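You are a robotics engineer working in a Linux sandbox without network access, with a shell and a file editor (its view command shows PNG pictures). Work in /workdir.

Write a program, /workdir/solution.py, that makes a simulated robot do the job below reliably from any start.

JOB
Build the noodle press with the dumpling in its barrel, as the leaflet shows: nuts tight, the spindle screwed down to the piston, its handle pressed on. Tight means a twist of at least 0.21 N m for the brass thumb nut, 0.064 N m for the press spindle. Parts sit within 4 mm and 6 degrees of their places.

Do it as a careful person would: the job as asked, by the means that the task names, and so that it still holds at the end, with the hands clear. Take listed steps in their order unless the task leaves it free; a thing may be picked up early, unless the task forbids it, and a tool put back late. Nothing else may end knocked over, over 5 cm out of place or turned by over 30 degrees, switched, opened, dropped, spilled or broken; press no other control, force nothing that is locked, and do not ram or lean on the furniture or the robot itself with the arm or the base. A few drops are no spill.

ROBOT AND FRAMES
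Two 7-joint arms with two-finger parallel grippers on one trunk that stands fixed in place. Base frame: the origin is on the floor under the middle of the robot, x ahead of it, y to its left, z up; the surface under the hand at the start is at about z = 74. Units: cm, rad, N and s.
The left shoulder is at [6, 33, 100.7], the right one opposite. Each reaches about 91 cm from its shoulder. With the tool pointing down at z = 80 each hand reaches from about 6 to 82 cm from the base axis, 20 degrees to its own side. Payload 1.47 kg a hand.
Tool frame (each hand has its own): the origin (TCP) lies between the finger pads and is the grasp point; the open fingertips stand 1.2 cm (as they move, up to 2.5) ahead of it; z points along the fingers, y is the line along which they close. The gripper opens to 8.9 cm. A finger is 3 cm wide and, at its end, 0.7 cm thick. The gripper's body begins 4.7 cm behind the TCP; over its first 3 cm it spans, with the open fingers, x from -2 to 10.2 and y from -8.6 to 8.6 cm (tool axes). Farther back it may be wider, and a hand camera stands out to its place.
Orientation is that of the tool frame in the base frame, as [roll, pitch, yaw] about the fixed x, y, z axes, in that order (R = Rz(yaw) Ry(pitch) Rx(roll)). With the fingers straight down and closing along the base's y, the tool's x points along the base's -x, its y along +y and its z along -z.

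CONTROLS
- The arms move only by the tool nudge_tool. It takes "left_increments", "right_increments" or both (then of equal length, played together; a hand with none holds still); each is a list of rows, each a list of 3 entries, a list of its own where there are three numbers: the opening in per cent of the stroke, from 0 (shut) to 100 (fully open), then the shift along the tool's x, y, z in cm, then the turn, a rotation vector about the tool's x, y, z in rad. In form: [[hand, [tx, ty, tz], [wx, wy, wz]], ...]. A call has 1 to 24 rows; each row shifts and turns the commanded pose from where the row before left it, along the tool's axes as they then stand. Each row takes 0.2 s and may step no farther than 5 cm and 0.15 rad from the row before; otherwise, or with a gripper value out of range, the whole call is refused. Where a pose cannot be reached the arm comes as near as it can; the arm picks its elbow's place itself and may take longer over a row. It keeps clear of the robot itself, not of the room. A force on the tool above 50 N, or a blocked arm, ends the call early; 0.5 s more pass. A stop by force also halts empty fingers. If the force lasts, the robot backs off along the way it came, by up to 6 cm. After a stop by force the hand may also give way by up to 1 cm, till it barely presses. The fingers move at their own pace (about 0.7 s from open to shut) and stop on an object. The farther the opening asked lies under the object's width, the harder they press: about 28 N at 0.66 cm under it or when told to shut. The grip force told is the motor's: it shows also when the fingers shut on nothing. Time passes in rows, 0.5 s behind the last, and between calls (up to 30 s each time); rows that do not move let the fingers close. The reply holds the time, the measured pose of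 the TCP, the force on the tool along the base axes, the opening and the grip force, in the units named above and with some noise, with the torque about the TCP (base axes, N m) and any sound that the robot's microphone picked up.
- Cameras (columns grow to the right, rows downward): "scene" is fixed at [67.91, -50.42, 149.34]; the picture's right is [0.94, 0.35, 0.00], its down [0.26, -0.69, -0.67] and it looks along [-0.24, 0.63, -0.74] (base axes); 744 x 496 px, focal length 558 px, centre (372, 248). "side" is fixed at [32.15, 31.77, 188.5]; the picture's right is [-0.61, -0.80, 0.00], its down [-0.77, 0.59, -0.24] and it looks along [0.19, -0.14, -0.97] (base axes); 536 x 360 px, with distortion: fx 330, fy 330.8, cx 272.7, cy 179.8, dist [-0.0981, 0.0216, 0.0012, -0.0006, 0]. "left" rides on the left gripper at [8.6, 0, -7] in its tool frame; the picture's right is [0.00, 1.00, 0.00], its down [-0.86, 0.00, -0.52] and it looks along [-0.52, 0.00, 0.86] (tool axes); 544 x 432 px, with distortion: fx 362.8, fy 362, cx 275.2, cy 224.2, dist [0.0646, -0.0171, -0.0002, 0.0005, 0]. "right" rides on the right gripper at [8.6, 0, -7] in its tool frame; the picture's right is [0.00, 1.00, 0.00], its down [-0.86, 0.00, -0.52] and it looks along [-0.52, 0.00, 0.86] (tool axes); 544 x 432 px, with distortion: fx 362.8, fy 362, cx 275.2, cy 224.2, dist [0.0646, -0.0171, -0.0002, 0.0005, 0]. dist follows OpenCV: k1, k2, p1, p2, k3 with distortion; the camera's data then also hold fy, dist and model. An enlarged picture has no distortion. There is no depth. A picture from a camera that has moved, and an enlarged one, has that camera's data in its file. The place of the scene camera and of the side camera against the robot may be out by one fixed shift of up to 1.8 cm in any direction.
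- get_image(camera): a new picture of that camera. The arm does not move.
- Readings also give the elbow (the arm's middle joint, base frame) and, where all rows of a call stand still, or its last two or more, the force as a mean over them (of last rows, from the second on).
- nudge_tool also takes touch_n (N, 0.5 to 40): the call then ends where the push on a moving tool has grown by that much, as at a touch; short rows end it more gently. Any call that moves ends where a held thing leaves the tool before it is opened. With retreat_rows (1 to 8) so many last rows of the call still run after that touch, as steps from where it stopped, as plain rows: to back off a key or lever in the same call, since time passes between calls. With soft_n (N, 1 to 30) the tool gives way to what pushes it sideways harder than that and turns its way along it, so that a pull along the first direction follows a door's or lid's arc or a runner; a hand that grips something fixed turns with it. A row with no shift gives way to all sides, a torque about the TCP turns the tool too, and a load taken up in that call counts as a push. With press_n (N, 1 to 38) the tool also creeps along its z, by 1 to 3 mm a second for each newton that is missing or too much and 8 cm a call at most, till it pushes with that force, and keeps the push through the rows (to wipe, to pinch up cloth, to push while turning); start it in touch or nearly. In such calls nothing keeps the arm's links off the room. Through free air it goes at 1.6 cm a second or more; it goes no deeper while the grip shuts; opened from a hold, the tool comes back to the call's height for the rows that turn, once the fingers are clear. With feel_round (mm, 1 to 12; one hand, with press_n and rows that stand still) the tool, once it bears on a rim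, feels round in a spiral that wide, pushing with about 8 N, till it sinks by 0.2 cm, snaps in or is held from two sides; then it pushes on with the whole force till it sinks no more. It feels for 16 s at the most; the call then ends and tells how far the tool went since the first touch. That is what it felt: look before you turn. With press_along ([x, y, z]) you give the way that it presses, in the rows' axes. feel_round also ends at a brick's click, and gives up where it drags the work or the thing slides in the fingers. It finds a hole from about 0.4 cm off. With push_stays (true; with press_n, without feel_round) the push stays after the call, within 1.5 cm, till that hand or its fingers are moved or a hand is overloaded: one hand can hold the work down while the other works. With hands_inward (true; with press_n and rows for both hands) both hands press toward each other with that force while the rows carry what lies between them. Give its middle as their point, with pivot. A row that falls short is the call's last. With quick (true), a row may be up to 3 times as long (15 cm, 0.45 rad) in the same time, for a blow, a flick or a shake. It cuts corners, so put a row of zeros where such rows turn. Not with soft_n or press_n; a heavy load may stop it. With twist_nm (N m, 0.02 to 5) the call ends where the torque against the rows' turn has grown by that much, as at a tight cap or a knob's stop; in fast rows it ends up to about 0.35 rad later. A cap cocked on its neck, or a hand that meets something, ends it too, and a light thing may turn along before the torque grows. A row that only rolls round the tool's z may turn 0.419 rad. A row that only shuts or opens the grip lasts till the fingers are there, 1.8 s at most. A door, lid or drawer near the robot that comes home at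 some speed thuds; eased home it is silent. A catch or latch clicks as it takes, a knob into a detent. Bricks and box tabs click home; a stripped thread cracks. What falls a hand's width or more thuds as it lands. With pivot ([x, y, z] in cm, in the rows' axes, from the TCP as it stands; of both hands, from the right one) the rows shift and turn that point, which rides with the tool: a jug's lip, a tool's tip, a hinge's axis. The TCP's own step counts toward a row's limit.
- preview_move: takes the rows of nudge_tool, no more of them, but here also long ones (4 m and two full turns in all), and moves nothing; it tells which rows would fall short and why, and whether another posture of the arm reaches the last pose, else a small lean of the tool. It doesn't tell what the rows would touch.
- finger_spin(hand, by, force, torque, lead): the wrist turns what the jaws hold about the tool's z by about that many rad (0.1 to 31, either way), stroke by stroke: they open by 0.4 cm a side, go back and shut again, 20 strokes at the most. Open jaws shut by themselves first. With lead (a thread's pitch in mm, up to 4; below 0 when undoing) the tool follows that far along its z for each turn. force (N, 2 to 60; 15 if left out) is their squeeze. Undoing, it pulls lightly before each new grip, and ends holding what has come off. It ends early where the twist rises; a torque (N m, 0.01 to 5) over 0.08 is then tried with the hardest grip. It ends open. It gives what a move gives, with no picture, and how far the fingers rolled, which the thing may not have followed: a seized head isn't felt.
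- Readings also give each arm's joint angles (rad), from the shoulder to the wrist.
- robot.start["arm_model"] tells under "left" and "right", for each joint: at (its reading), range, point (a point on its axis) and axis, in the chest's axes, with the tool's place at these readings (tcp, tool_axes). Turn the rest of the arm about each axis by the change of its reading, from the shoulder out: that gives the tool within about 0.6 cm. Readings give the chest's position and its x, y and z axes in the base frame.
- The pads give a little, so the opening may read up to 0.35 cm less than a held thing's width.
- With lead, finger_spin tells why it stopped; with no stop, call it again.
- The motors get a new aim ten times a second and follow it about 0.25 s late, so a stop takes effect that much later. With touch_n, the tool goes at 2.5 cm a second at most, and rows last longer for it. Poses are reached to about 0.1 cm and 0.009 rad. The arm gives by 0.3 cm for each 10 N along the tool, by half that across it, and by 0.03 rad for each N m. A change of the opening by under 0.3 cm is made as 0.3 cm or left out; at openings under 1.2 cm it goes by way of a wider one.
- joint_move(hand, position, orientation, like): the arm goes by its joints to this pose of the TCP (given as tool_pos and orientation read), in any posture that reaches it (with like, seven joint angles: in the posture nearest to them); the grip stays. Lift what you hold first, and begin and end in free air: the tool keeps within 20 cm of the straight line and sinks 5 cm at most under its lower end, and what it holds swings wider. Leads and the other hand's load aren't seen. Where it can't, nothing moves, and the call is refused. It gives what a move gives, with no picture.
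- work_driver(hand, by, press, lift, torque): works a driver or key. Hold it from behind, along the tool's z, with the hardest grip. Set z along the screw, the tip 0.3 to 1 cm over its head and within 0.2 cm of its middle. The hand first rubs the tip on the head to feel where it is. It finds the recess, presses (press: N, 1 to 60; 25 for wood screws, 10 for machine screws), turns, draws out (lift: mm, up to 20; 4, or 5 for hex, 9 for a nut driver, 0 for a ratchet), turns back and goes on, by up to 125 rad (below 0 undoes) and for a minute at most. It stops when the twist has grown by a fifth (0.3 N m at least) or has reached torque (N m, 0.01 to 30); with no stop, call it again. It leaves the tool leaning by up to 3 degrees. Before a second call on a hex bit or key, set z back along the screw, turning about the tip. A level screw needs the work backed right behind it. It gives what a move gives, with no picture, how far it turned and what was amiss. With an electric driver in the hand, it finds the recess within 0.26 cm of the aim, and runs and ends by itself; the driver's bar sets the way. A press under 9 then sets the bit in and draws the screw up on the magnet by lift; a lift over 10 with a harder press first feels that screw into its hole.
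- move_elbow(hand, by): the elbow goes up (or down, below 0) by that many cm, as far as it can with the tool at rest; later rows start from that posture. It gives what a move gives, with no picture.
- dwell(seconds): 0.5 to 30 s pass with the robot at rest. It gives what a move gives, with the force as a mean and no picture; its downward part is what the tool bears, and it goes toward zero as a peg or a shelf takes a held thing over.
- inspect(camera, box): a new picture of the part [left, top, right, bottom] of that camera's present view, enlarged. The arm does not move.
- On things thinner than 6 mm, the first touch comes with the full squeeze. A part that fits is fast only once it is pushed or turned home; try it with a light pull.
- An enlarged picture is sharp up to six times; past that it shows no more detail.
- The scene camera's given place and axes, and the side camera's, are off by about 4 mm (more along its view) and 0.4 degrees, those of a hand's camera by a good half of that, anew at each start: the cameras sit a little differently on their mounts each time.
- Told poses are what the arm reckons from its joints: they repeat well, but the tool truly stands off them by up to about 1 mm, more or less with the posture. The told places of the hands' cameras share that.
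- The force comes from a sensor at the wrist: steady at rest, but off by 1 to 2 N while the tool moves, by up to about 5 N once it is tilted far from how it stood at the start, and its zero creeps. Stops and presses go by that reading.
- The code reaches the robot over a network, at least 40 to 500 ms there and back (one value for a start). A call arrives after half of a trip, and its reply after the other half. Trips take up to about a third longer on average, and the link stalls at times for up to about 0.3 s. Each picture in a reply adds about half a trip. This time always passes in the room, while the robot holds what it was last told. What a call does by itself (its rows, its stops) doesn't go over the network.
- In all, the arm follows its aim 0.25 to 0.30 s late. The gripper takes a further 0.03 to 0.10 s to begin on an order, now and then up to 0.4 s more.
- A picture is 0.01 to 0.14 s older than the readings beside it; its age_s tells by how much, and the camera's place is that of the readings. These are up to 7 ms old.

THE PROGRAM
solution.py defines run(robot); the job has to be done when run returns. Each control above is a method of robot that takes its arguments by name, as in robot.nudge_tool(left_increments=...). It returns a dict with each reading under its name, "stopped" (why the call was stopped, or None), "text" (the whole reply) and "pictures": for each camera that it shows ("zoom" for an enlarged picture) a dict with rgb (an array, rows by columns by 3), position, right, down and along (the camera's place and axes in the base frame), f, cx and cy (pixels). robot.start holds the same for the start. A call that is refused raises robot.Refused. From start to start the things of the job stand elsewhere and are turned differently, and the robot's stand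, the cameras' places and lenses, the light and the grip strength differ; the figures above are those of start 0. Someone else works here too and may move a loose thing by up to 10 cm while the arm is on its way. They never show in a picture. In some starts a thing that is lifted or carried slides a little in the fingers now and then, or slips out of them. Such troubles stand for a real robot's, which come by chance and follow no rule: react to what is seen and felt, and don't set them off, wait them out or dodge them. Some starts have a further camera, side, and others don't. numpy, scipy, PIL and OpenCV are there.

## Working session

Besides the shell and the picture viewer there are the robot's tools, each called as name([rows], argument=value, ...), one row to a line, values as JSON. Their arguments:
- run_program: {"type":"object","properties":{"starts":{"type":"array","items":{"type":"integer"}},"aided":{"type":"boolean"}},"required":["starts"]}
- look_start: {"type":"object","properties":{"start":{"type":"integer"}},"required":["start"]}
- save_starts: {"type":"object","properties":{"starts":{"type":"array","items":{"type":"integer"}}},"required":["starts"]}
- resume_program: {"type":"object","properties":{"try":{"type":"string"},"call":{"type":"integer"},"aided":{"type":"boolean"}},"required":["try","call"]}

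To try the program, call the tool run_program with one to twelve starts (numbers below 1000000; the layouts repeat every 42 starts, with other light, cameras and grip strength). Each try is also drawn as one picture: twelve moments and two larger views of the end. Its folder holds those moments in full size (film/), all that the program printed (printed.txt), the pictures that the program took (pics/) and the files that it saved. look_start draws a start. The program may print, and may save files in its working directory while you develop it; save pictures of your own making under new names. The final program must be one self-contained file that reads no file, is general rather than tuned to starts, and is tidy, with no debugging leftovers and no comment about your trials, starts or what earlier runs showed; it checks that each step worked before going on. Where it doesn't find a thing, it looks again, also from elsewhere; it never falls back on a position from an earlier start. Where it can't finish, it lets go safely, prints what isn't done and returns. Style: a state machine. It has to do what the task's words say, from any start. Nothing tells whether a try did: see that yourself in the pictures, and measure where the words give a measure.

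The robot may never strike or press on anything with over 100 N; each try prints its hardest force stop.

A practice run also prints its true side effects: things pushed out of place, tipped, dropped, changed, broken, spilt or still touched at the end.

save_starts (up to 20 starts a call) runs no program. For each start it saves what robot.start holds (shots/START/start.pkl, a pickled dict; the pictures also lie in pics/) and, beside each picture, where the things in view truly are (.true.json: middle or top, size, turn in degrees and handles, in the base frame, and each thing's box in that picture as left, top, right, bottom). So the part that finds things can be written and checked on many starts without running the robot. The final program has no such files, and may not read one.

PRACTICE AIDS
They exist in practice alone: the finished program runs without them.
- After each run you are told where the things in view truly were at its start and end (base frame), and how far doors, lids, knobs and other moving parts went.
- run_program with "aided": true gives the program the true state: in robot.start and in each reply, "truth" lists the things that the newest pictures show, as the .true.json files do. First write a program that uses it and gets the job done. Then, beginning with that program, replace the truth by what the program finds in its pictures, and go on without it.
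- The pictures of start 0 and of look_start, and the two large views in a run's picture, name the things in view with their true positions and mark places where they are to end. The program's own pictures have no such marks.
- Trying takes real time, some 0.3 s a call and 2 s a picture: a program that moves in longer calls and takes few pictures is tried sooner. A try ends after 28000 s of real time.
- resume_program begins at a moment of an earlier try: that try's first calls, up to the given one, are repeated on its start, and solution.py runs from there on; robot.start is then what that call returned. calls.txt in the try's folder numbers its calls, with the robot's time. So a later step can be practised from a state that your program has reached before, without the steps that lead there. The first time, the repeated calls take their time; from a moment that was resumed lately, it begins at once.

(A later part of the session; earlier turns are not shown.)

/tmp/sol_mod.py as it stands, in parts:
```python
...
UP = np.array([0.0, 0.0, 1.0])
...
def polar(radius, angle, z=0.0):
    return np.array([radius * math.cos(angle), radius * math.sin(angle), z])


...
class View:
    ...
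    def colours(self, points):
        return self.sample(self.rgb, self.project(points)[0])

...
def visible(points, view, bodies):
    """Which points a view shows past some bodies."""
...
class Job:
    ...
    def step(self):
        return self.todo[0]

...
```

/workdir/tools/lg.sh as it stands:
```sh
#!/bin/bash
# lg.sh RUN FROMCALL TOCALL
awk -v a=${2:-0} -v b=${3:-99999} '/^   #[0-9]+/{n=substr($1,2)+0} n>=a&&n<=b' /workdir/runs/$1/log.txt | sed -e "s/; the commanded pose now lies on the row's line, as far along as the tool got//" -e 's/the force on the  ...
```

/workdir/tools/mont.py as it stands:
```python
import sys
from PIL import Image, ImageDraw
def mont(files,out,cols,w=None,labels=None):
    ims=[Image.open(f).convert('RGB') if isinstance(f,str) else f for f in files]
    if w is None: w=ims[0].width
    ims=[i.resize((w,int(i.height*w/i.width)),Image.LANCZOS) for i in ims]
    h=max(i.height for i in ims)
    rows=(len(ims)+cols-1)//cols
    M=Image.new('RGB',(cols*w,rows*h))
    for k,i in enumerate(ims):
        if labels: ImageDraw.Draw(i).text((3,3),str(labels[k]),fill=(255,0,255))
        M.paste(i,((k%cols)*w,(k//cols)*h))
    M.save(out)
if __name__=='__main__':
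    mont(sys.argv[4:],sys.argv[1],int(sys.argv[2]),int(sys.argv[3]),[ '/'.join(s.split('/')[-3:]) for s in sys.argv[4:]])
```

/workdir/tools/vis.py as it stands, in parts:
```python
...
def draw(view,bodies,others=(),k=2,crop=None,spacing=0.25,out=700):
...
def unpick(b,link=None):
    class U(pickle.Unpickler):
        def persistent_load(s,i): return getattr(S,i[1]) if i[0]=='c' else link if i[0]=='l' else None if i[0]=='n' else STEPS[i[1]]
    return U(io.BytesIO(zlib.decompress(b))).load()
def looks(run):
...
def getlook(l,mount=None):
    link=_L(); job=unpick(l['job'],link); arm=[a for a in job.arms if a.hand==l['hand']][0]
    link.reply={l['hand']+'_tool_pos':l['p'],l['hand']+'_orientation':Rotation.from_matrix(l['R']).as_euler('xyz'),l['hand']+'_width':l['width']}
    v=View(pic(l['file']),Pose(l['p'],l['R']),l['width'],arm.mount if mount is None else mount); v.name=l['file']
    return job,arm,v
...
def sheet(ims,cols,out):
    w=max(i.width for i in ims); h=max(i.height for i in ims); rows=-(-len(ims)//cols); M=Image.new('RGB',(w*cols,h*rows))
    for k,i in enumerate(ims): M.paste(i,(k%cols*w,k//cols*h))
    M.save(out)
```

```bash
cd /workdir; tools/lg.sh 051_start4 26 90 | grep -v "like 0.00" | cut -c1-190
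```

```text
 #26 [64.6] L nudge 18 p[47.65 56.37 104.03] f[0. -0.3 0.1] t[0.04 0.01 0.02] w8.88 g0.2 q[0.21 2.39 -0.11] 
mounts [[0.08, -0.118, -0.353, -0.002, 0.002, -0.004], [-0.145, -0.175, -0.092, 0.002, -0.003, -0.003]]
 nut [37.1 -8.57 74.4] 0.0
 barrel [52.63 -18.04 74.4] 0.0
 piston [44.11 -8.55 74.4] 0.0
 dumpling [38.63 -18.07 74.4] 0.0
 dish [41.35 46.21 74.4] 0.0
 nut [37.06 6.44 74.4] 0.0
 plate [40.42 66.68 74.4] 1.1
 cup [52.34 45.43 74.4] 0.0
 nut [37.09 -1.08 74.4] 0.0
 yoke [55.9 67. 74.4] 1.2
 sleeve [52.62 -1.01 74.4] 0.0
 sleeve [52.63 -8.52 74.4] 0.0
 sleeve [52.61 6.49 74.4] 0.0
 spindle [62.15 -18.02 74.5] 0.0
 leg [62.16 -8.53 74.5] 0.0
 handle [61.83 48.13 74.4] 2.2
 leg [62.12 6.49 74.5] 0.0
 leg [62.15 -1.01 74.5] 0.0
 foot [51.14 25.1 74.] 0.1
CHOOSE dish call 27 t 65 
REACH dish call 27 t 65 left lean 1 facing 345->0 
 #28 [86.3] L nudge 1 p[47.65 56.38 104.02] f[0.1 -0.5 0.5] t[0.05 0.04 0.04] w1.56 g0.0 q[0.21 2.39 -0.11] 
 #29 [89.9] L nudge 14 p[43.27 53.56 82.91] f[0. -0.3 0.1] t[0.07 -0.01 -0.01] w1.56 g0.1 q[-0.05 1.89 -1.14] 
 TRUE catch dish [41.4, 46.1, 75.2] -89.0 0 [74.4, 76.1]
 track dish d[-0.05 -0.06 0.] r[0. 0. 0.] -> [41.3 46.15 74.4] yaw 0.0 like 0.88
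 #31 [91.8] L nudge 3 p[43.22 53.48 79.98] f[0.3 0. 0.4] t[0.03 0.02 -0.02] w1.56 g0.2 q[-0.04 1.9 -1.17] 
 TRUE catch dish [41.4, 46.1, 75.2] -89.0 0 [74.4, 76.1]
 track dish d[-0. -0.01 0.] r[0. 0. 0.] -> [41.3 46.15 74.4] yaw 0.0 like 0.87
GRASP dish call 32 t 92 
 #33 [94.7] L nudge 8 {touch_n: 7} p[42.87 51.65 77.45] f[0.2 -0.1 0.5] t[0.06 0.01 -0.02] w1.56 g0.1 q[-0.03 1.97 -1.18] 
 #34 [95.9] L nudge 1 p[42.87 51.64 77.45] f[0.3 -0.2 0.6] t[0.01 -0.01 -0.01] w0.45 g26.3 q[-0.03 1.97 -1.18] 
 #35 [97.9] L nudge 5 p[42.86 51.64 80.95] f[0.2 -0.3 0.3] t[0.07 0.01 -0.02] w0.0 g22.9 q[-0.04 1.97 -1.15] stopped in row 5 : the held thing left the tool
TROUBLE it is not in the fingers
RECOVER dish call 35 t 98 
SEARCH dish call 35 t 98 
 #36 [99.5] L nudge 1 p[42.86 51.63 80.93] f[0.2 0. 0.3] t[0.03 0.01 -0.03] w8.88 g0.1 q[-0.04 1.97 -1.15] 
 #37 [104.3] L nudge 20 p[41.25 54.02 105.22] f[0.2 0. 0.4] t[-0.02 0.02 0.01] w8.88 g0.0 q[0.32 2.13 1.08] 
 TRUE catch dish [41.4, 45.8, 75.2] -89.0 0 [74.4, 76.1]
 #39 [109.5] L nudge 20 p[46.4 40.06 105.11] f[0.3 -0.1 0.5] t[0.04 0.05 0.01] w8.88 g0.0 q[0.01 2.13 -1.18] 
 TRUE catch dish [41.4, 45.8, 75.2] -89.0 0 [74.4, 76.1]
 #41 [113.5] L nudge 14 p[38.26 45.1 104.01] f[0.1 -0.2 0.3] t[0.02 0.03 0.03] w8.88 g0.1 q[0.21 2.72 -0.22] 
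 TRUE catch dish [41.4, 45.8, 75.2] -89.0 0 [74.4, 76.1]
 track dish d[0. -0.01 0.11] r[-0.54 0.01 -0.] -> [41.32 45.96 74.51] yaw -0.0 like 0.90
 track dish d[0.01 -0.02 0.11] r[-0.55 0.02 -0.] -> [41.32 45.96 74.51] yaw -0.0 like 0.90
 track dish d[0.53 0.05 -0.44] r[-4.09 18.35 -0.11] -> [40.65 45.8 73.96] yaw -0.1 like 0.58
 jump dish [0.53 0.05 -0.44] in SEARCH (call 42)
 track dish d[-0.1 -0.09 -0.77] r[8.18 -19.13 -0.3] -> [42.19 46.36 73.63] yaw -0.3 like 0.55
 jump dish [-0.1 -0.09 -0.77] in SEARCH (call 42)
 track dish d[0.17 0.02 0.27] r[-19.87 9.92 0.1] -> [41.5 44.48 74.67] yaw 0.1 like 0.47
 track dish d[0.03 -0.17 0.11] r[-0.56 0.02 -0.] -> [41.32 45.96 74.51] yaw 0.0 like 0.90
 #43 [117.7] L nudge 1 p[38.28 45.09 104.02] f[0.3 -0.3 0.7] t[0.02 0.08 0.03] w8.88 g0.1 q[0.21 2.72 -0.22] 
 #44 [120.9] L nudge 12 p[42.83 50.17 90.15] f[-0.2 -0.5 0.5] t[0.08 -0.03 0.01] w8.88 g0.0 q[0.63 2.38 0.7] 
 TRUE catch dish [41.4, 45.8, 75.2] -89.0 0 [74.4, 76.1]
 #46 [125.2] L nudge 15 p[45.25 43.78 90.17] f[-0.2 -0.3 0.5] t[0.06 -0.04 0.01] w8.88 g0.0 q[0.52 2.37 -0.86] 
 TRUE catch dish [41.4, 45.8, 75.2] -89.0 0 [74.4, 76.1]
 track dish d[0.02 -0.01 0.09] r[-0.38 -0.02 -0.] -> [41.31 45.9 74.49] yaw -0.0 like 0.90
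 track dish d[0.21 -0.04 -0.23] r[8.51 19.58 0.29] -> [40.32 46.35 74.17] yaw 0.3 like 0.38
 track dish d[-0.08 -0.27 0.6] r[4.35 -18.74 -0.09] -> [42.81 46.32 75.] yaw -0.1 like 0.38
 jump dish [-0.08 -0.27 0.6] in SEARCH (call 47)
 track dish d[0.2 0.07 0.2] r[-15.37 16.68 0.14] -> [40. 44.96 74.6] yaw 0.1 like 0.43
 track dish d[-0.25 -0.67 0.15] r[-11.25 3.05 0.1] -> [41.47 46.34 74.55] yaw 0.1 like 0.66
 jump dish [-0.25 -0.67 0.15] in SEARCH (call 47)
 track dish d[0.02 -0.23 0.09] r[-0.41 0.02 -0.] -> [41.31 45.9 74.49] yaw -0.0 like 0.90
CHOOSE dish call 47 t 125 
REACH dish call 47 t 125 left lean -1 facing 135->0 
 #48 [129.3] L nudge 1 p[45.25 43.78 90.18] f[0. 0. 0.7] t[0. 0. 0.01] w1.65 g0.1 q[0.52 2.37 -0.86] 
 #49 [134.9] L nudge 24 p[46.5 50.49 83.76] f[0.1 -0.4 0.4] t[0.08 -0.02 -0.03] w1.65 g0.0 q[0.48 1.71 1.76] 
 #50 [136.6] L nudge 4 p[46.66 51.32 82.99] f[0.4 -0.3 0.5] t[0.08 0.01 -0.04] w1.65 g0.0 q[0.45 1.64 1.95] 
 TRUE catch dish [41.4, 45.8, 75.2] -89.0 0 [74.4, 76.1]
 track dish d[0.05 0.04 0.] r[0. 0. 0.] -> [41.36 45.94 74.49] yaw -0.0 like 0.91
 #52 [138.6] L nudge 3 p[46.75 51.3 79.96] f[0.4 -0.5 0.5] t[0.11 0.01 -0.04] w1.65 g0.0 q[0.43 1.66 1.94] 
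 TRUE catch dish [41.4, 45.8, 75.2] -89.0 0 [74.4, 76.1]
 track dish d[-0.02 0.03 0.] r[0. 0. 0.] -> [41.34 45.97 74.49] yaw -0.0 like 0.85
GRASP dish call 53 t 139 
 #54 [141.4] L nudge 8 {touch_n: 7} p[45.48 50.12 77.46] f[0.2 -0.3 0.5] t[0.08 -0.01 -0.02] w1.65 g0.0 q[0.42 1.74 1.94] 
 #55 [142.6] L nudge 1 p[45.48 50.12 77.5] f[0.1 -0.5 1.2] t[0.1 0.03 -0.03] w0.45 g25.8 q[0.42 1.74 1.94] 
 #56 [144.4] L nudge 5 p[45.47 50.08 80.98] f[0.5 -0.3 -0.1] t[0.09 0.02 -0.04] w0.45 g26.0 q[0.45 1.74 1.95] 
ALIGN dish call 56 t 144 
 #57 [149.0] L nudge 19 p[48.09 19.28 85.62] f[0.2 -0.6 0.2] t[-0.01 0.02 0.03] w0.45 g26.3 q[0.95 1.98 1.09] 
 TRUE catch dish [48.0, 25.3, 83.1] 133.0 3 [81.9, 84.3]
 track dish d[-0.14 0.16 -0.2] r[-2.75 0.36 0.27] -> [47.96 25.22 82.33] yaw -134.9 like 0.84
 track foot d[-0.02 -0.02 -0.] r[0. 0. -0.01] -> [51.13 25.07 74.] yaw 0.0 like 0.70
 #59 [155.1] L nudge 23 {touch_n: 7} p[51.29 19.16 79.77] f[0.1 -0.4 0.2] t[-0.04 0.01 0.03] w0.45 g26.6 q[0.82 1.86 1.16] 
 TRUE catch dish [51.2, 25.2, 77.6] 133.0 0 [76.7, 78.5]
 track dish d[-0.06 0.05 0.] r[0.17 0.18 0.15] -> [51.15 25.3 76.78] yaw -135.0 like 0.86
 track foot d[-0.03 0.03 -0.] r[0. 0. -0.25] -> [51.09 25.1 74.] yaw -0.2 like 0.60
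SEAT dish call 60 t 155 
 #61 [157.1] L nudge 2 {touch_n: 7} p[51.26 18.92 79.58] f[0.1 -0.5 0.] t[-0.02 0.01 0.02] w0.45 g25.7 q[0.82 1.86 1.17] 
 #62 [160.6] L nudge 13 {touch_n: 5} p[51.25 18.93 78.47] f[0.4 -0.4 1.7] t[0.03 0.09 0.04] w0.45 g25.9 q[0.81 1.86 1.19] 
 #63 [162.1] L nudge 8 {touch_n: 4} p[51.24 18.92 78.46] f[0.1 -0.2 1.3] t[-0.01 0.05 0.04] w0.45 g26.2 q[0.81 1.86 1.19] stopped in row 4 : TOUCH
 gap 0.03
RELEASE dish call 63 t 162 
 #64 [164.3] L nudge 6 p[51.19 16.91 80.82] f[0.2 -0.5 0.4] t[0.02 0.02 0.03] w1.59 g0.1 q[0.82 1.81 1.17] 
CHECK dish call 64 t 164 
 TRUE catch dish [51.2, 25.0, 76.2] 133.0 0 [75.4, 77.1]
 #66 [167.6] L nudge 10 p[63.86 22.86 94.91] f[0.2 -0.3 0.6] t[0.04 0. 0.] w1.59 g0.0 q[0.94 1.05 0.3] 
 TRUE catch dish [51.2, 25.0, 76.2] 133.0 0 [75.4, 77.1]
 track foot+ d[0.02 0. -0.] r[0. 0. 0.09] -> [51.11 25.1 74.] yaw -0.1 like 0.80
 fit dish d[0. -0.07 0.07] r[0.28 0.62 -0.] -> [51.12 25.03 75.47] top [51.13 25.02 77.17] yaw -0.1 like 0.92
CHOOSE leg call 67 t 168 
REACH leg call 67 t 168 left lean 0 facing 300->30 
 #68 [170.5] L nudge 1 p[63.84 22.86 94.89] f[0.3 -0.6 0.5] t[0.09 0.03 -0.01] w5.49 g0.0 q[0.94 1.05 0.3] 
 #69 [174.1] L nudge 13 p[44.07 59.14 109.83] f[0.2 -0.2 0.6] t[0.05 0.02 0.01] w5.49 g0.2 q[1. 1.72 -0.08] 
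 #70 [175.1] L nudge 1 p[43.94 58.98 110.] f[0. -0.2 0.9] t[0.04 0. 0.01] w5.49 g0.0 q[0.99 1.72 -0.07] 
 #71 [176.1] L nudge 1 p[43.96 58.97 109.99] f[0. -0.3 0.9] t[0.05 -0.01 0.01] w5.49 g0.0 q[0.99 1.72 -0.07] 
 #72 [178.4] L joint p[43.95 58.96 110.01] f[0.2 -0.3 0.5] t[0.07 0.02 0.02] w5.49 g0.0 q[0.04 1.73 0.] 
 #73 [182.6] L nudge 17 p[61.95 6.47 102.27] f[0.3 -0.4 0.2] t[0.07 0.04 0.01] w5.49 g0.1 q[0.52 1.14 -0.46] 
 TRUE press leg [62.2, 6.5, 84.4] -90.0 0 [74.5, 94.4]
 track leg d[0.01 0.06 0.] r[0. 0. 0.] -> [62.13 6.55 74.5] yaw 0.0 like 0.58
 #75 [184.6] L nudge 3 p[62.15 6.59 99.41] f[0.2 -0.5 0.7] t[0.08 0.01 0.01] w5.49 g0.0 q[0.52 1.24 -0.47] 
 TRUE press leg [62.2, 6.5, 84.4] -90.0 0 [74.5, 94.4]
 track leg d[-0. 0.03 0.] r[0. 0. 0.] -> [62.13 6.59 74.5] yaw 0.0 like 0.63
GRASP leg call 76 t 185 
 #77 [189.7] L nudge 19 {touch_n: 7} p[62.16 6.59 90.8] f[0.2 -0.2 0.7] t[0.05 0.02 0.01] w5.49 g0.1 q[0.49 1.42 -0.43] 
 #78 [191.1] L nudge 1 p[62.15 6.55 90.82] f[0.2 -0.3 0.5] t[0.06 0.02 0.01] w0.81 g28.8 q[0.49 1.43 -0.43] 
 #79 [192.9] L nudge 5 p[62.16 6.54 94.23] f[0.1 -0.2 -0.9] t[0.04 -0.01 0.] w0.81 g27.4 q[0.5 1.36 -0.45] 
ALIGN leg call 79 t 193 
 #80 [196.6] L nudge 14 p[57.22 21.04 97.06] f[0. 0. -1.] t[0.01 -0.01 0.01] w0.81 g28.3 q[0.25 1.8 0.79] 
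 TRUE press leg [57.4, 21.1, 87.4] 1.0 0 [77.5, 97.4]
 track foot+ d[0.01 -0.02 -0.] r[0. 0. 0.1] -> [51.12 25.09 74.] yaw -0.0 like 0.82
 #82 [201.9] L nudge 17 {touch_n: 7} p[58.5 25.18 95.03] f[0.2 0.1 0.4] t[0.11 -0.11 0.01] w0.75 g27.6 q[0.21 1.82 0.71] stopped in row 17 : TOUCH
TROUBLE the left hand fell short: stopped in row 17 : TOUCH
RECOVER leg call 82 t 202 
 #83 [203.3] L nudge 3 p[58.38 25.14 97.] f[0. -0.2 -1.] t[0.06 -0.03 0.01] w0.75 g27.6 q[0.21 1.79 0.7] 
GAUGE leg call 83 t 203 
 #84 [204.7] L nudge 3 p[58.39 28.12 96.74] f[0.3 -0.2 -1.] t[0.06 0. 0.02] w0.75 g28.0 q[0.18 1.8 0.64] 
 #85 [209.6] L nudge 24 {touch_n: 5} p[58.45 28.1 94.86] f[0.1 -0.2 0.8] t[0.06 -0.03 0.01] w0.75 g27.5 q[0.18 1.83 0.64] stopped in row 20 : TOUCH
 #86 [210.8] L nudge 2 p[58.35 28.05 100.06] f[0. -0.4 -1.4] t[0.09 -0.04 0.02] w0.75 g27.6 q[0.18 1.73 0.64] 
ALIGN leg call 86 t 211 
 #87 [212.4] L nudge 4 p[57.19 20.97 100.08] f[0. -0.2 -1.] t[0.05 -0.03 0.02] w0.75 g28.4 q[0.24 1.74 0.78] 
 TRUE press leg [56.4, 20.5, 90.6] 14.0 7 [80.5, 100.6]
 track leg d[-1.36 -0.62 -0.01] r[-0.7 1.69 -0.01] -> [55.93 20.37 80.61] yaw 89.8 like 0.32
 jump leg [-1.36 -0.62 -0.01] in ALIGN (call 88)
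 track foot+ d[0.03 0.01 -0.] r[0. 0. 0.03] -> [51.15 25.09 74.] yaw 0.0 like 0.73
 #89 [218.0] L nudge 19 {touch_n: 7} p[59.1 25.54 97.62] f[0.1 -0.2 -1.] t[0.05 -0.01 0.02] w0.75 g28.3 q[0.19 1.78 0.71] 
 TRUE press leg [58.6, 25.2, 88.0] 14.0 6 [78.0, 98.1]
 track leg d[0.04 0.03 0.] r[0.33 -0.3 0.01] -> [58.33 25.24 78.12] yaw 90.3 like 0.27
 track foot+ d[-0.11 0.01 -0.] r[0. 0. -0.74] -> [51.05 25.11 74.] yaw -0.7 like 0.76
SEAT leg call 90 t 218 
```

```bash
cd /workdir; cat > /tmp/t4.py <<'EOF'
import sys; sys.path.insert(0,'/workdir/tools')
from vis import *
ims=[]
for d in sorted(glob.glob('/workdir/runs/047_*')+glob.glob('/workdir/runs/051_*')):
    run=os.path.basename(d)
    try: L=looks(run)
    except Exception as e: continue
    C=[]
    for k,l in L.items():
        if l['state']=='CHECK':
            job=unpick(l['job'],None)
            if job.step.kind=='dumpling': C.append(k)
    for k in C[1::2]:
        job,arm,v=getlook(L[k]); b=job.part
        spots = b.middle + [polar(1.2, angle, 1.2) for angle in range(6)]
        c=v.colours(spots); vis_=visible(spots+0.6*UP,v,[x for x in job.scene.press if x is not b])
        top=b.top+[polar(0.8,a,0.05) for a in range(6)]; vt=visible(top,v,[x for x in job.scene.press if x is not b])
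        m=np.median(c,0); mt=np.median(v.colours(top)[vt],0)
        print(run,k,m.round(0),round(m[2]/m[0],2),vis_.sum(),'| top',mt.round(0),round(mt[2]/mt[0],2),vt.sum())
        im=draw(v,[b],job.scene.press,crop=1,out=200); ims.append(im)
sheet(ims,7,'/workdir/v/s1.png')
EOF
python3 /tmp/t4.py
```

```text
047_start84 198 [157. 110.  43.] 0.27 6 | top [107.  66.  15.] 0.14 6
047_start84 224 [146. 137. 125.] 0.86 6 | top [140. 131. 120.] 0.85 6
047_start85 202 [48. 40. 32.] 0.66 6 | top [55. 47. 38.] 0.7 6
047_start86 213 [105. 100.  90.] 0.85 6 | top [110. 104.  94.] 0.86 6
047_start87 200 [116. 114. 112.] 0.97 6 | top [119. 118. 116.] 0.97 6
047_start88 199 [151. 151. 141.] 0.93 6 | top [153. 153. 143.] 0.93 6
047_start89 191 [119. 105.  92.] 0.77 6 | top [125. 110.  96.] 0.77 6
047_start90 195 [63. 63. 54.] 0.85 6 | top [65. 65. 55.] 0.85 6
047_start91 194 [154. 154. 140.] 0.91 6 | top [148. 148. 142.] 0.96 6
047_start92 235 [47. 40. 31.] 0.67 6 | top [54. 46. 37.] 0.69 6
047_start93 194 [144. 129. 114.] 0.8 6 | top [141. 128. 114.] 0.8 6
047_start94 199 [129. 124. 117.] 0.91 6 | top [134. 128. 122.] 0.91 6
047_start95 204 [45. 38. 29.] 0.63 6 | top [55. 46. 35.] 0.64 6
051_start1 218 [45. 35. 26.] 0.58 6 | top [48. 38. 28.] 0.6 6
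051_start3 317 [119. 112.  96.] 0.81 6 | top [139. 133. 115.] 0.83 6
051_start7 268 [150. 147. 140.] 0.94 6 | top [145. 143. 136.] 0.94 6
051_start8 243 [126. 122. 108.] 0.86 6 | top [129. 125. 112.] 0.87 6
051_start9 410 [95. 95. 90.] 0.94 6 | top [99. 98. 92.] 0.93 6
```

View /workdir/v/s1.png

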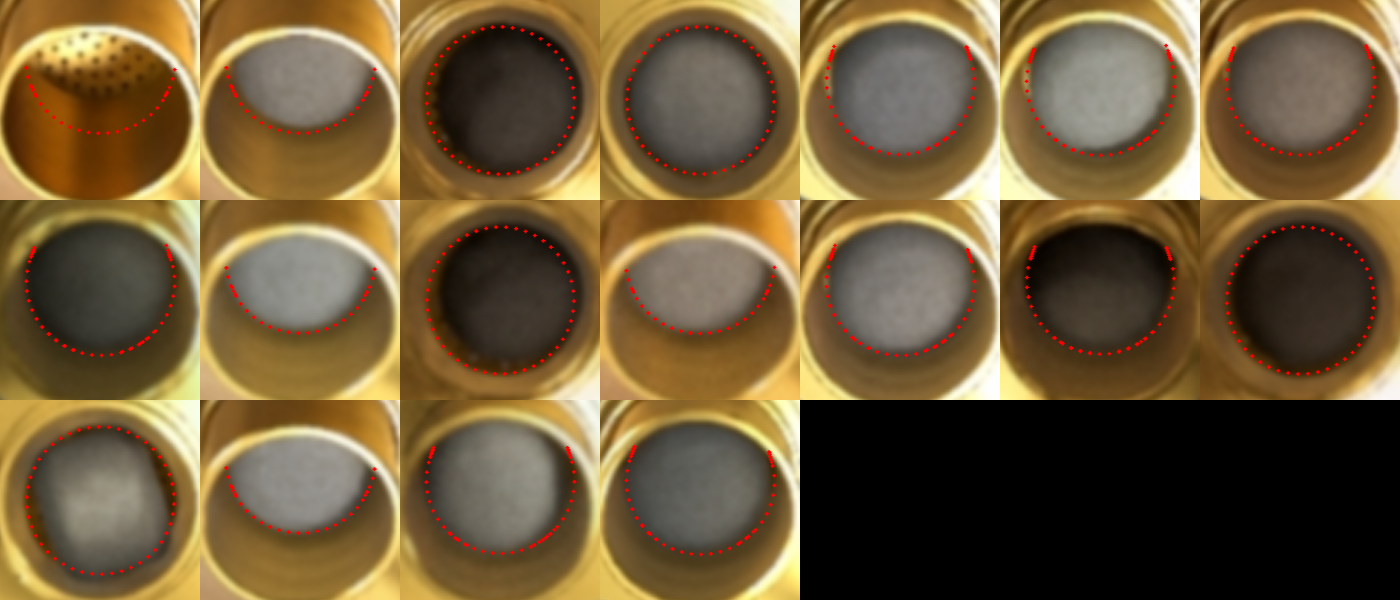

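```bash
cd /workdir; tools/lg.sh 051_start3 421 470 | grep -v "like 0.00" | cut -c1-170 | awk 'NR<62'; echo; tools/lg.sh 051_start8 712 737 | grep -v "like 0.00" | grep -v TRUE| cut -c1-170; tools/lg.sh 051_start3 280 318 | grep "TRUE\|REACH\|w3\.\|w4\." | cut -c1-120 | tail -22
```

```text
 track yoke d[-0.02 -0.01 0.21] r[-3.87 5.86 0.01] -> [62.06 39.49 74.61] yaw 115.2 like 0.45
 track yoke d[0.18 0.24 1.27] r[-10.2 2.44 0.23] -> [62.66 38.82 75.67] yaw 115.0 like 0.74
 jump yoke [0.18 0.24 1.27] in SEARCH (call 421)
CHOOSE yoke call 421 t 1009 
REACH yoke call 421 t 1009 left lean 0 facing 255->15 
 #422 [1014.6] L nudge 1 p[68.36 33.57 97.01] f[0. 0.6 -0.3] t[-0.11 -0.01 -0.01] w4.98 g0.1 q[0.57 1.28 -0.6] 
 #423 [1017.5] L nudge 10 p[62.96 40.06 85.45] f[0.2 0.6 0.1] t[-0.11 0.03 0.01] w4.98 g0.1 q[0.45 1.66 0.06] 
 TRUE three-armed yoke [64.6, 39.1, 76.5] -93.0 11 [73.7, 79.3]
 track yoke d[-0.02 -0.02 0.] r[0. -0. 1.33] -> [62.64 38.8 75.67] yaw 116.3 like 0.81
 #425 [1019.6] L nudge 3 p[62.91 40. 82.43] f[0.1 0.8 -0.1] t[-0.14 0. 0.] w4.98 g0.1 q[0.43 1.7 0.08] 
 TRUE three-armed yoke [64.6, 39.1, 76.5] -93.0 11 [73.7, 79.3]
 track yoke d[0. -0. 0.] r[0. 0. 0.17] -> [62.64 38.8 75.67] yaw 116.5 like 0.77
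GRASP yoke call 426 t 1020 
 #427 [1022.7] L nudge 8 {touch_n: 7} p[62.68 39.4 78.94] f[-0.3 0.3 -0.4] t[-0.07 -0.03 0.01] w4.98 g0.0 q[0.41 1.74 0.09] 
 #428 [1023.9] L nudge 1 p[62.74 39.43 79.] f[0.9 1.7 -0.3] t[-0.08 -0.08 0.07] w3.27 g28.1 q[0.41 1.74 0.09] 
 #429 [1025.8] L nudge 5 p[62.77 39.44 82.48] f[0.4 0.7 -4.4] t[-0.09 0.03 0.] w3.27 g27.9 q[0.42 1.72 0.08] 
ALIGN yoke call 429 t 1026 
 #430 [1028.8] L nudge 10 p[60.23 27.67 102.31] f[-0.1 0. -4.6] t[-0.05 0.02 -0.01] w3.27 g28.4 q[0.48 1.6 0.44] 
 TRUE three-armed yoke [62.1, 27.8, 100.6] -86.0 38 [94.5, 106.7]
 track foot+ d[-0.06 -0.1 -0.] r[0. 0. -0.46] -> [61.05 24.74 74.] yaw -0.3 like 0.50
 fit leg+ d[0.03 -0. -0.] r[0. 0. 0.01] -> [68.28 24.68 75.5] top [68.28 24.68 95.4] yaw -0.3 like 0.37
 #432 [1034.0] L nudge 14 {touch_n: 7} p[61.12 24.78 99.69] f[1.9 0.6 -4.7] t[-0.05 -0.03 -0.03] w3.27 g28.1 q[0.55 1.61 0.52] 
 TRUE three-armed yoke [63.0, 24.9, 98.0] -87.0 38 [91.9, 104.1]
SEAT yoke call 433 t 1034 
 #434 [1035.9] L nudge 2 {touch_n: 7} p[61.03 24.76 99.35] f[2.5 1.1 -3.5] t[-0.02 -0.07 -0.03] w3.27 g27.7 q[0.55 1.62 0.52] 
 #435 [1038.8] L nudge 16 {touch_n: 5} p[61.1 24.72 98.77] f[1.9 0.7 -3.4] t[0.03 -0.01 -0.03] w3.27 g27.9 q[0.54 1.63 0.52] stopped in row 10 : TOUCH
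 #436 [1040.3] L nudge 2 {touch_n: 7} p[61.14 24.78 99.31] f[0.9 0.5 -3.9] t[-0.03 0.01 -0.02] w3.27 g27.9 q[0.54 1.62 0.51] 
 #437 [1043.8] L nudge 16 {touch_n: 5} p[61.25 24.75 98.46] f[2. 0.7 -3.6] t[0. -0.03 -0.1] w3.27 g28.1 q[0.54 1.64 0.51] stopped in row 13 : TOUCH
 #438 [1045.5] L nudge 2 {touch_n: 7} p[60.83 24.77 99.41] f[2.9 1.5 -3.8] t[-0.07 -0.08 -0.09] w3.27 g27.9 q[0.53 1.63 0.52] 
 #439 [1049.0] L nudge 17 {touch_n: 5} p[60.95 24.65 98.62] f[2.4 1. -3.6] t[-0.01 -0.08 -0.07] w3.27 g27.6 q[0.53 1.64 0.52] stopped in row 13 : TOUCH
 #440 [1050.6] L nudge 2 {touch_n: 7} p[60.98 24.97 99.2] f[0.7 0.4 -4.2] t[-0.06 0.01 -0.03] w3.27 g27.6 q[0.53 1.63 0.51] 
 #441 [1053.8] L nudge 15 {touch_n: 5} p[61.02 25.03 98.51] f[3.1 1.4 -2.8] t[0.02 -0.05 -0.22] w3.27 g27.8 q[0.52 1.64 0.51] stopped in row 12 : TOUCH
 #442 [1055.4] L nudge 2 {touch_n: 7} p[60.97 24.52 99.34] f[1.4 0.2 -3.9] t[-0.08 -0.05 -0.05] w3.27 g28.0 q[0.53 1.63 0.52] 
 #443 [1058.6] L nudge 16 {touch_n: 5} p[61. 24.6 98.58] f[2.5 1.3 -4.] t[-0.07 -0.05 -0.1] w3.27 g28.2 q[0.52 1.65 0.52] stopped in row 12 : TOUCH
 #444 [1060.2] L nudge 2 {touch_n: 7} p[60.93 24.87 99.3] f[1.4 0.9 -4.9] t[-0.07 -0.02 0.] w3.27 g27.9 q[0.52 1.62 0.5] 
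 #445 [1063.6] L nudge 16 {touch_n: 5} p[60.99 24.83 98.56] f[2.6 1.2 -2.1] t[0.07 -0.01 -0.18] w3.27 g28.2 q[0.52 1.64 0.51] stopped in row 12 : TOUCH
 #446 [1065.3] L nudge 2 {touch_n: 7} p[61.1 24.57 99.25] f[0.6 0.4 -4.4] t[-0.09 0.06 -0.03] w3.27 g28.0 q[0.52 1.62 0.51] 
 #447 [1068.4] L nudge 15 {touch_n: 5} p[61.16 24.62 98.48] f[1.6 0.7 -3.6] t[-0.02 0. -0.11] w3.27 g27.2 q[0.51 1.63 0.51] stopped in row 11 : TOUCH
 #448 [1070.0] L nudge 2 {touch_n: 7} p[61.03 24.68 99.34] f[1. 0.3 -4.2] t[-0.01 -0.01 -0.07] w3.27 g28.5 q[0.51 1.62 0.53] 
 #449 [1073.0] L nudge 16 {touch_n: 5} p[61.09 24.72 98.65] f[1.9 1.2 -3.5] t[-0.03 -0.03 -0.14] w3.27 g27.7 q[0.5 1.64 0.53] stopped in row 11 : TOUCH
 #450 [1074.6] L nudge 2 {touch_n: 7} p[60.97 24.73 99.28] f[1.4 0.6 -3.9] t[-0.05 -0.01 0.02] w3.27 g27.6 q[0.51 1.63 0.5] 
 #451 [1078.0] L nudge 15 {touch_n: 5} p[60.96 24.71 98.26] f[1.8 0.9 -5.2] t[-0.1 -0.1 -0.09] w3.27 g28.0 q[0.5 1.65 0.5] stopped in row 13 : TOUCH
 #452 [1079.3] L nudge 2 {touch_n: 10} p[60.99 24.69 97.75] f[2.1 0.7 -4.1] t[-0.01 -0.03 -0.13] w3.27 g28.5 q[0.5 1.67 0.5] 
 #453 [1082.2] L nudge 18 {touch_n: 8} p[61.01 24.63 97.38] f[0.9 0.2 0.5] t[-0.18 0. -0.08] w3.27 g27.6 q[0.5 1.67 0.49] stopped in row 11 : TOUCH
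 #454 [1085.5] L nudge 14 {touch_n: 8} p[61.06 24.62 96.99] f[1.1 -0.2 1.9] t[-0.13 -0.01 -0.11] w3.27 g27.3 q[0.5 1.68 0.5] stopped in row 13 : TOUCH
 gap 0.10
RELEASE yoke call 454 t 1086 
 #455 [1088.3] L nudge 6 p[60.95 24.69 100.33] f[0.1 0.5 -0.4] t[-0.08 0.02 -0.01] w4.98 g0.1 q[0.5 1.61 0.48] 
CHECK yoke call 455 t 1088 
 TRUE three-armed yoke [63.1, 24.6, 95.4] -88.0 41 [89.1, 101.7]
 #457 [1090.7] L nudge 5 p[64.28 26.72 109.43] f[0. 0.5 -0.2] t[-0.09 0.02 0.] w4.98 g0.1 q[0.42 1.1 0.77] 
 TRUE three-armed yoke [63.1, 24.6, 95.4] -88.0 41 [89.1, 101.7]
 track foot+ d[-0.04 -0.01 -0.] r[0. 0. 1.13] -> [61. 24.73 74.] yaw 0.8 like 0.41
 fit yoke d[-0.04 -0.17 -0.21] r[0.73 1.79 -0.] -> [60.99 24.55 93.29] top [61.05 24.53 95.24] yaw 0.8 like 0.15
TROUBLE it is not in its place
RECOVER yoke call 458 t 1091 
SEARCH yoke call 458 t 1091 
 #459 [1094.6] L nudge 1 p[64.27 26.69 109.45] f[0.2 0.8 -0.5] t[-0.12 0.03 0.] w8.85 g0.0 q[0.43 1.1 0.76] 
 #460 [1096.9] L nudge 7 p[64.78 31.65 105.17] f[0.4 0.7 -0.5] t[-0.1 0.05 0.01] w8.85 g0.0 q[0.31 1.39 1.25] 
 TRUE three-armed yoke [63.1, 24.6, 95.4] -88.0 41 [89.1, 101.7]
 #462 [1102.3] L nudge 20 p[62.62 17.02 105.13] f[0. 0.7 -0.2] t[-0.11 0. 0.] w8.85 g0.0 q[0.71 1.41 -1.02] 

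 #712 [1827.4] L nudge 15 p[43.94 59. 109.99] f[0.8 0.4 -0.3] t[-0.08 0.13 -0.01] w8.88 g0.1 q[1.86 1.69 0.43] 
 #713 [1831.8] R nudge 18 p[47.1 -1.64 83.3] f[1.3 1.4 0.5] t[-0.21 0.17 0.01] w8.88 g0.2 q[-0.05 2.03 -0.88] 
 #715 [1836.6] R nudge 18 p[47.68 -2.36 83.22] f[1.2 1.5 0.4] t[-0.21 0.16 0.] w8.88 g0.1 q[-0.23 2.02 0.78] 
 track nut d[-0.13 0.03 -0.28] r[0.35 -0.31 -0.] -> [46.99 -2.21 74.12] yaw -0.0 like 0.81
 track nut d[0.02 0.05 0.13] r[0.28 0.24 0.] -> [46.98 -2.23 75.91] yaw -98.2 like 0.75
CHOOSE nut call 716 t 1837 
REACH nut call 716 t 1837 left lean 0 facing 270->300 
 #717 [1842.1] L nudge 1 p[43.92 59. 109.98] f[0.8 0.2 -0.1] t[-0.03 0.13 -0.02] w4.37 g0.1 q[1.86 1.69 0.43] 
 #718 [1846.5] R nudge 18 p[43.73 -58.93 110.1] f[1.2 0.9 0.2] t[-0.13 0.16 0.] w8.88 g0.0 q[-0.88 1.73 0.07] 
 #719 [1847.4] R nudge 1 p[44.04 -59. 110.] f[1.5 1.1 0.3] t[-0.16 0.19 0.] w8.88 g0.0 q[-0.89 1.72 0.06] 
 #720 [1848.4] L nudge 1 p[43.91 59. 109.97] f[0.7 0.2 -0.3] t[-0.04 0.1 -0.01] w4.37 g0.1 q[1.86 1.69 0.43] 
 #721 [1851.5] L joint p[43.91 58.98 109.99] f[0.7 0.3 0.] t[-0.06 0.12 -0.02] w4.37 g0.0 q[0. 1.73 0.] 
 #722 [1856.6] L nudge 21 p[46.78 -2.32 83.66] f[0.7 0.2 0.1] t[-0.06 0.12 -0.02] w4.37 g0.0 q[0.53 1.92 -0.65] 
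 #723 [1857.8] L nudge 1 p[46.97 -2.18 83.46] f[0.5 0. 0.1] t[-0.01 0.09 -0.01] w4.37 g0.1 q[0.52 1.92 -0.66] 
 track nut d[0.13 -0.11 0.] r[0. 0. 0.] -> [47.11 -2.32 74.12] yaw -0.0 like 0.85
 #725 [1859.8] L nudge 3 p[47.09 -2.41 80.44] f[0.4 0.1 -0.2] t[-0.02 0.08 -0.01] w4.37 g0.0 q[0.5 1.93 -0.62] 
 track nut d[-0.04 -0.05 0.] r[0. 0. 0.] -> [47.08 -2.37 74.12] yaw -0.0 like 0.83
GRASP nut call 726 t 1860 
 #727 [1862.7] L nudge 9 {touch_n: 7} p[47.05 -2.4 76.87] f[0.6 0.3 -0.1] t[-0.06 0.11 -0.01] w4.37 g0.1 q[0.48 1.93 -0.58] 
 #728 [1864.0] L nudge 1 p[47.06 -2.38 76.87] f[0.8 0.2 -0.1] t[-0.04 0.13 -0.02] w2.69 g28.1 q[0.48 1.94 -0.58] 
 #729 [1865.7] L nudge 5 p[47.05 -2.44 80.49] f[0.8 0.3 -0.7] t[-0.06 0.12 -0.01] w2.69 g27.9 q[0.52 1.92 -0.61] 
ALIGN nut call 729 t 1866 
 #730 [1869.0] L nudge 12 p[52.72 21.35 101.68] f[0.5 0.2 -0.7] t[-0.04 0.1 -0.02] w2.69 g27.7 q[0.37 1.89 -0.81] 
 track nut d[0.12 0.04 -0.01] r[0.2 0.07 0.] -> [52.86 21.4 98.92] yaw 29.5 like 0.64
 track foot+ d[0.03 -0.01 -0.] r[0. 0. -0.23] -> [56.36 15.1 74.] yaw -0.3 like 0.72
 fit leg d[0.02 -0. -0.] r[0. 0. -0.01] -> [52.79 21.34 75.5] top [52.79 21.34 95.4] yaw 119.7 like 0.63
 #732 [1872.6] L nudge 9 {touch_n: 7} p[52.69 21.29 99.03] f[0.6 0.5 -0.6] t[-0.1 0.1 -0.02] w2.69 g27.7 q[0.37 1.95 -0.8] 
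 track nut d[0.04 0. -0.01] r[-0.71 -0.43 0.] -> [52.84 21.33 96.26] yaw 29.9 like 0.58
SEAT nut call 733 t 1873 
 #734 [1874.1] L nudge 2 {touch_n: 7} p[52.62 21.27 98.74] f[0.5 0.5 -0.7] t[-0.08 0.09 -0.02] w2.69 g27.5 q[0.37 1.95 -0.8] 
 #735 [1877.0] L nudge 11 {touch_n: 5} p[52.57 21.28 97.68] f[1. 0.1 -0.6] t[-0.06 0.1 -0.02] w2.69 g28.3 q[0.37 1.97 -0.8] 
 #736 [1879.0] L nudge 6 {touch_n: 4} p[52.61 21.28 97.15] f[0.8 0.3 -0.7] t[-0.07 0.14 -0.01] w2.69 g28.1 q[0.37 1.98 -0.8] 
TROUBLE it does not come to rest in its place
RECOVER nut call 736 t 1879 
 #737 [1880.9] L nudge 6 p[52.62 21.28 101.75] f[0.6 0.4 -0.8] t[-0.08 0.1 -0.03] w2.69 g27.7 q[0.37 1.88 -0.81] 
ALIGN nut call 737 t 1881 
 #288 [714.4] R nudge 1 p[44.37 5.42 78.55] f[0.8 -1. 1.1] t[0.08 -0.04 -0.02] w3.91 g5.2 q[-0.03 1.7 -0.61] 
 #289 [716.3] R nudge 5 p[44.25 5.37 81.99] f[-0.2 -0.3 -1.] t[0.04 -0.04 0.01] w3.91 g4.0 q[-0.02 1.69 -0.62] 
 #290 [719.8] R nudge 13 p[56.65 -18.63 81.65] f[0.1 -0.6 -0.7] t[0.06 0.04 0.02] w3.91 g4.0 q[-0.05 1.99 -2.44] 
 TRUE rice dumpling [56.7, -17.0, 81.1] -46.0 85 [78.5, 83.7]
 #292 [721.5] R nudge 1 p[56.59 -18.59 80.25] f[0.4 -0.7 -1.1] t[0.13 0.06 0.06] w3.91 g3.9 q[-0.04 1.98 -2.46] 
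 #293 [727.4] R nudge 24 {touch_n: 5} p[56.64 -18.54 77.03] f[0.1 -0.8 -0.5] t[0.14 0.03 0.01] w3.91 g4.2 q[-0.03 1.96 -
REACH dumpling call 294 t 730 left lean 15 facing 195->300 
 TRUE rice dumpling [56.7, -16.9, 76.5] -45.0 90 [74.0, 78.9]
 TRUE rice dumpling [56.7, -16.9, 76.5] -45.0 90 [74.0, 78.9]
 #305 [755.4] L nudge 1 p[56.22 -16.81 78.91] f[-0.5 0.2 3.2] t[-0.01 0. 0.03] w3.84 g3.6 q[0.49 1.33 -0.4] 
 #306 [757.2] L nudge 5 p[56.2 -16.73 82.31] f[0.2 0.3 -0.8] t[-0.07 0.02 0.01] w3.84 g2.7 q[0.51 1.33 -0.4] 
 #307 [762.2] L nudge 16 p[59.65 27.5 100.86] f[-0.2 0.2 -0.7] t[-0.05 -0.04 0.02] w3.84 g3.4 q[0.51 1.85 -1.09] 
 TRUE rice dumpling [59.9, 27.3, 98.4] -33.0 92 [95.9, 100.9]
 #309 [768.5] L nudge 18 {touch_n: 7} p[60.97 24.98 95.23] f[0.1 0. -0.8] t[-0.03 0. 0.02] w3.84 g2.6 q[0.52 1.91 -1.03]
 TRUE rice dumpling [61.2, 24.8, 92.8] -33.0 92 [90.3, 95.3]
 #311 [770.8] L nudge 2 {touch_n: 7} p[60.93 25.17 94.8] f[-0.1 0.2 -0.8] t[-0.05 -0.03 0.02] w3.84 g2.8 q[0.52 1.9 -1.0
 #312 [774.7] L nudge 15 {touch_n: 5} p[60.96 25.17 93.25] f[0.3 0.3 -0.7] t[-0.07 0.03 0.01] w3.84 g3.5 q[0.51 1.93 -1.
 #313 [776.8] L nudge 6 {touch_n: 4} p[60.97 25.14 92.69] f[0.1 0.5 -0.6] t[-0.09 0. 0.01] w3.84 g3.6 q[0.51 1.94 -1.05]
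 TRUE rice dumpling [61.2, 25.1, 85.7] -30.0 90 [83.2, 88.1]
 TRUE rice dumpling [61.2, 25.1, 85.7] -30.0 90 [83.2, 88.1]
REACH piston call 317 t 782 left lean 0 facing 315->0 
 #318 [785.1] L nudge 1 p[58.78 27.48 105.8] f[0. 0.3 0.] t[-0.05 0. 0.] w3.53 g0.1 q[0.46 2.01 -1.16] 
```

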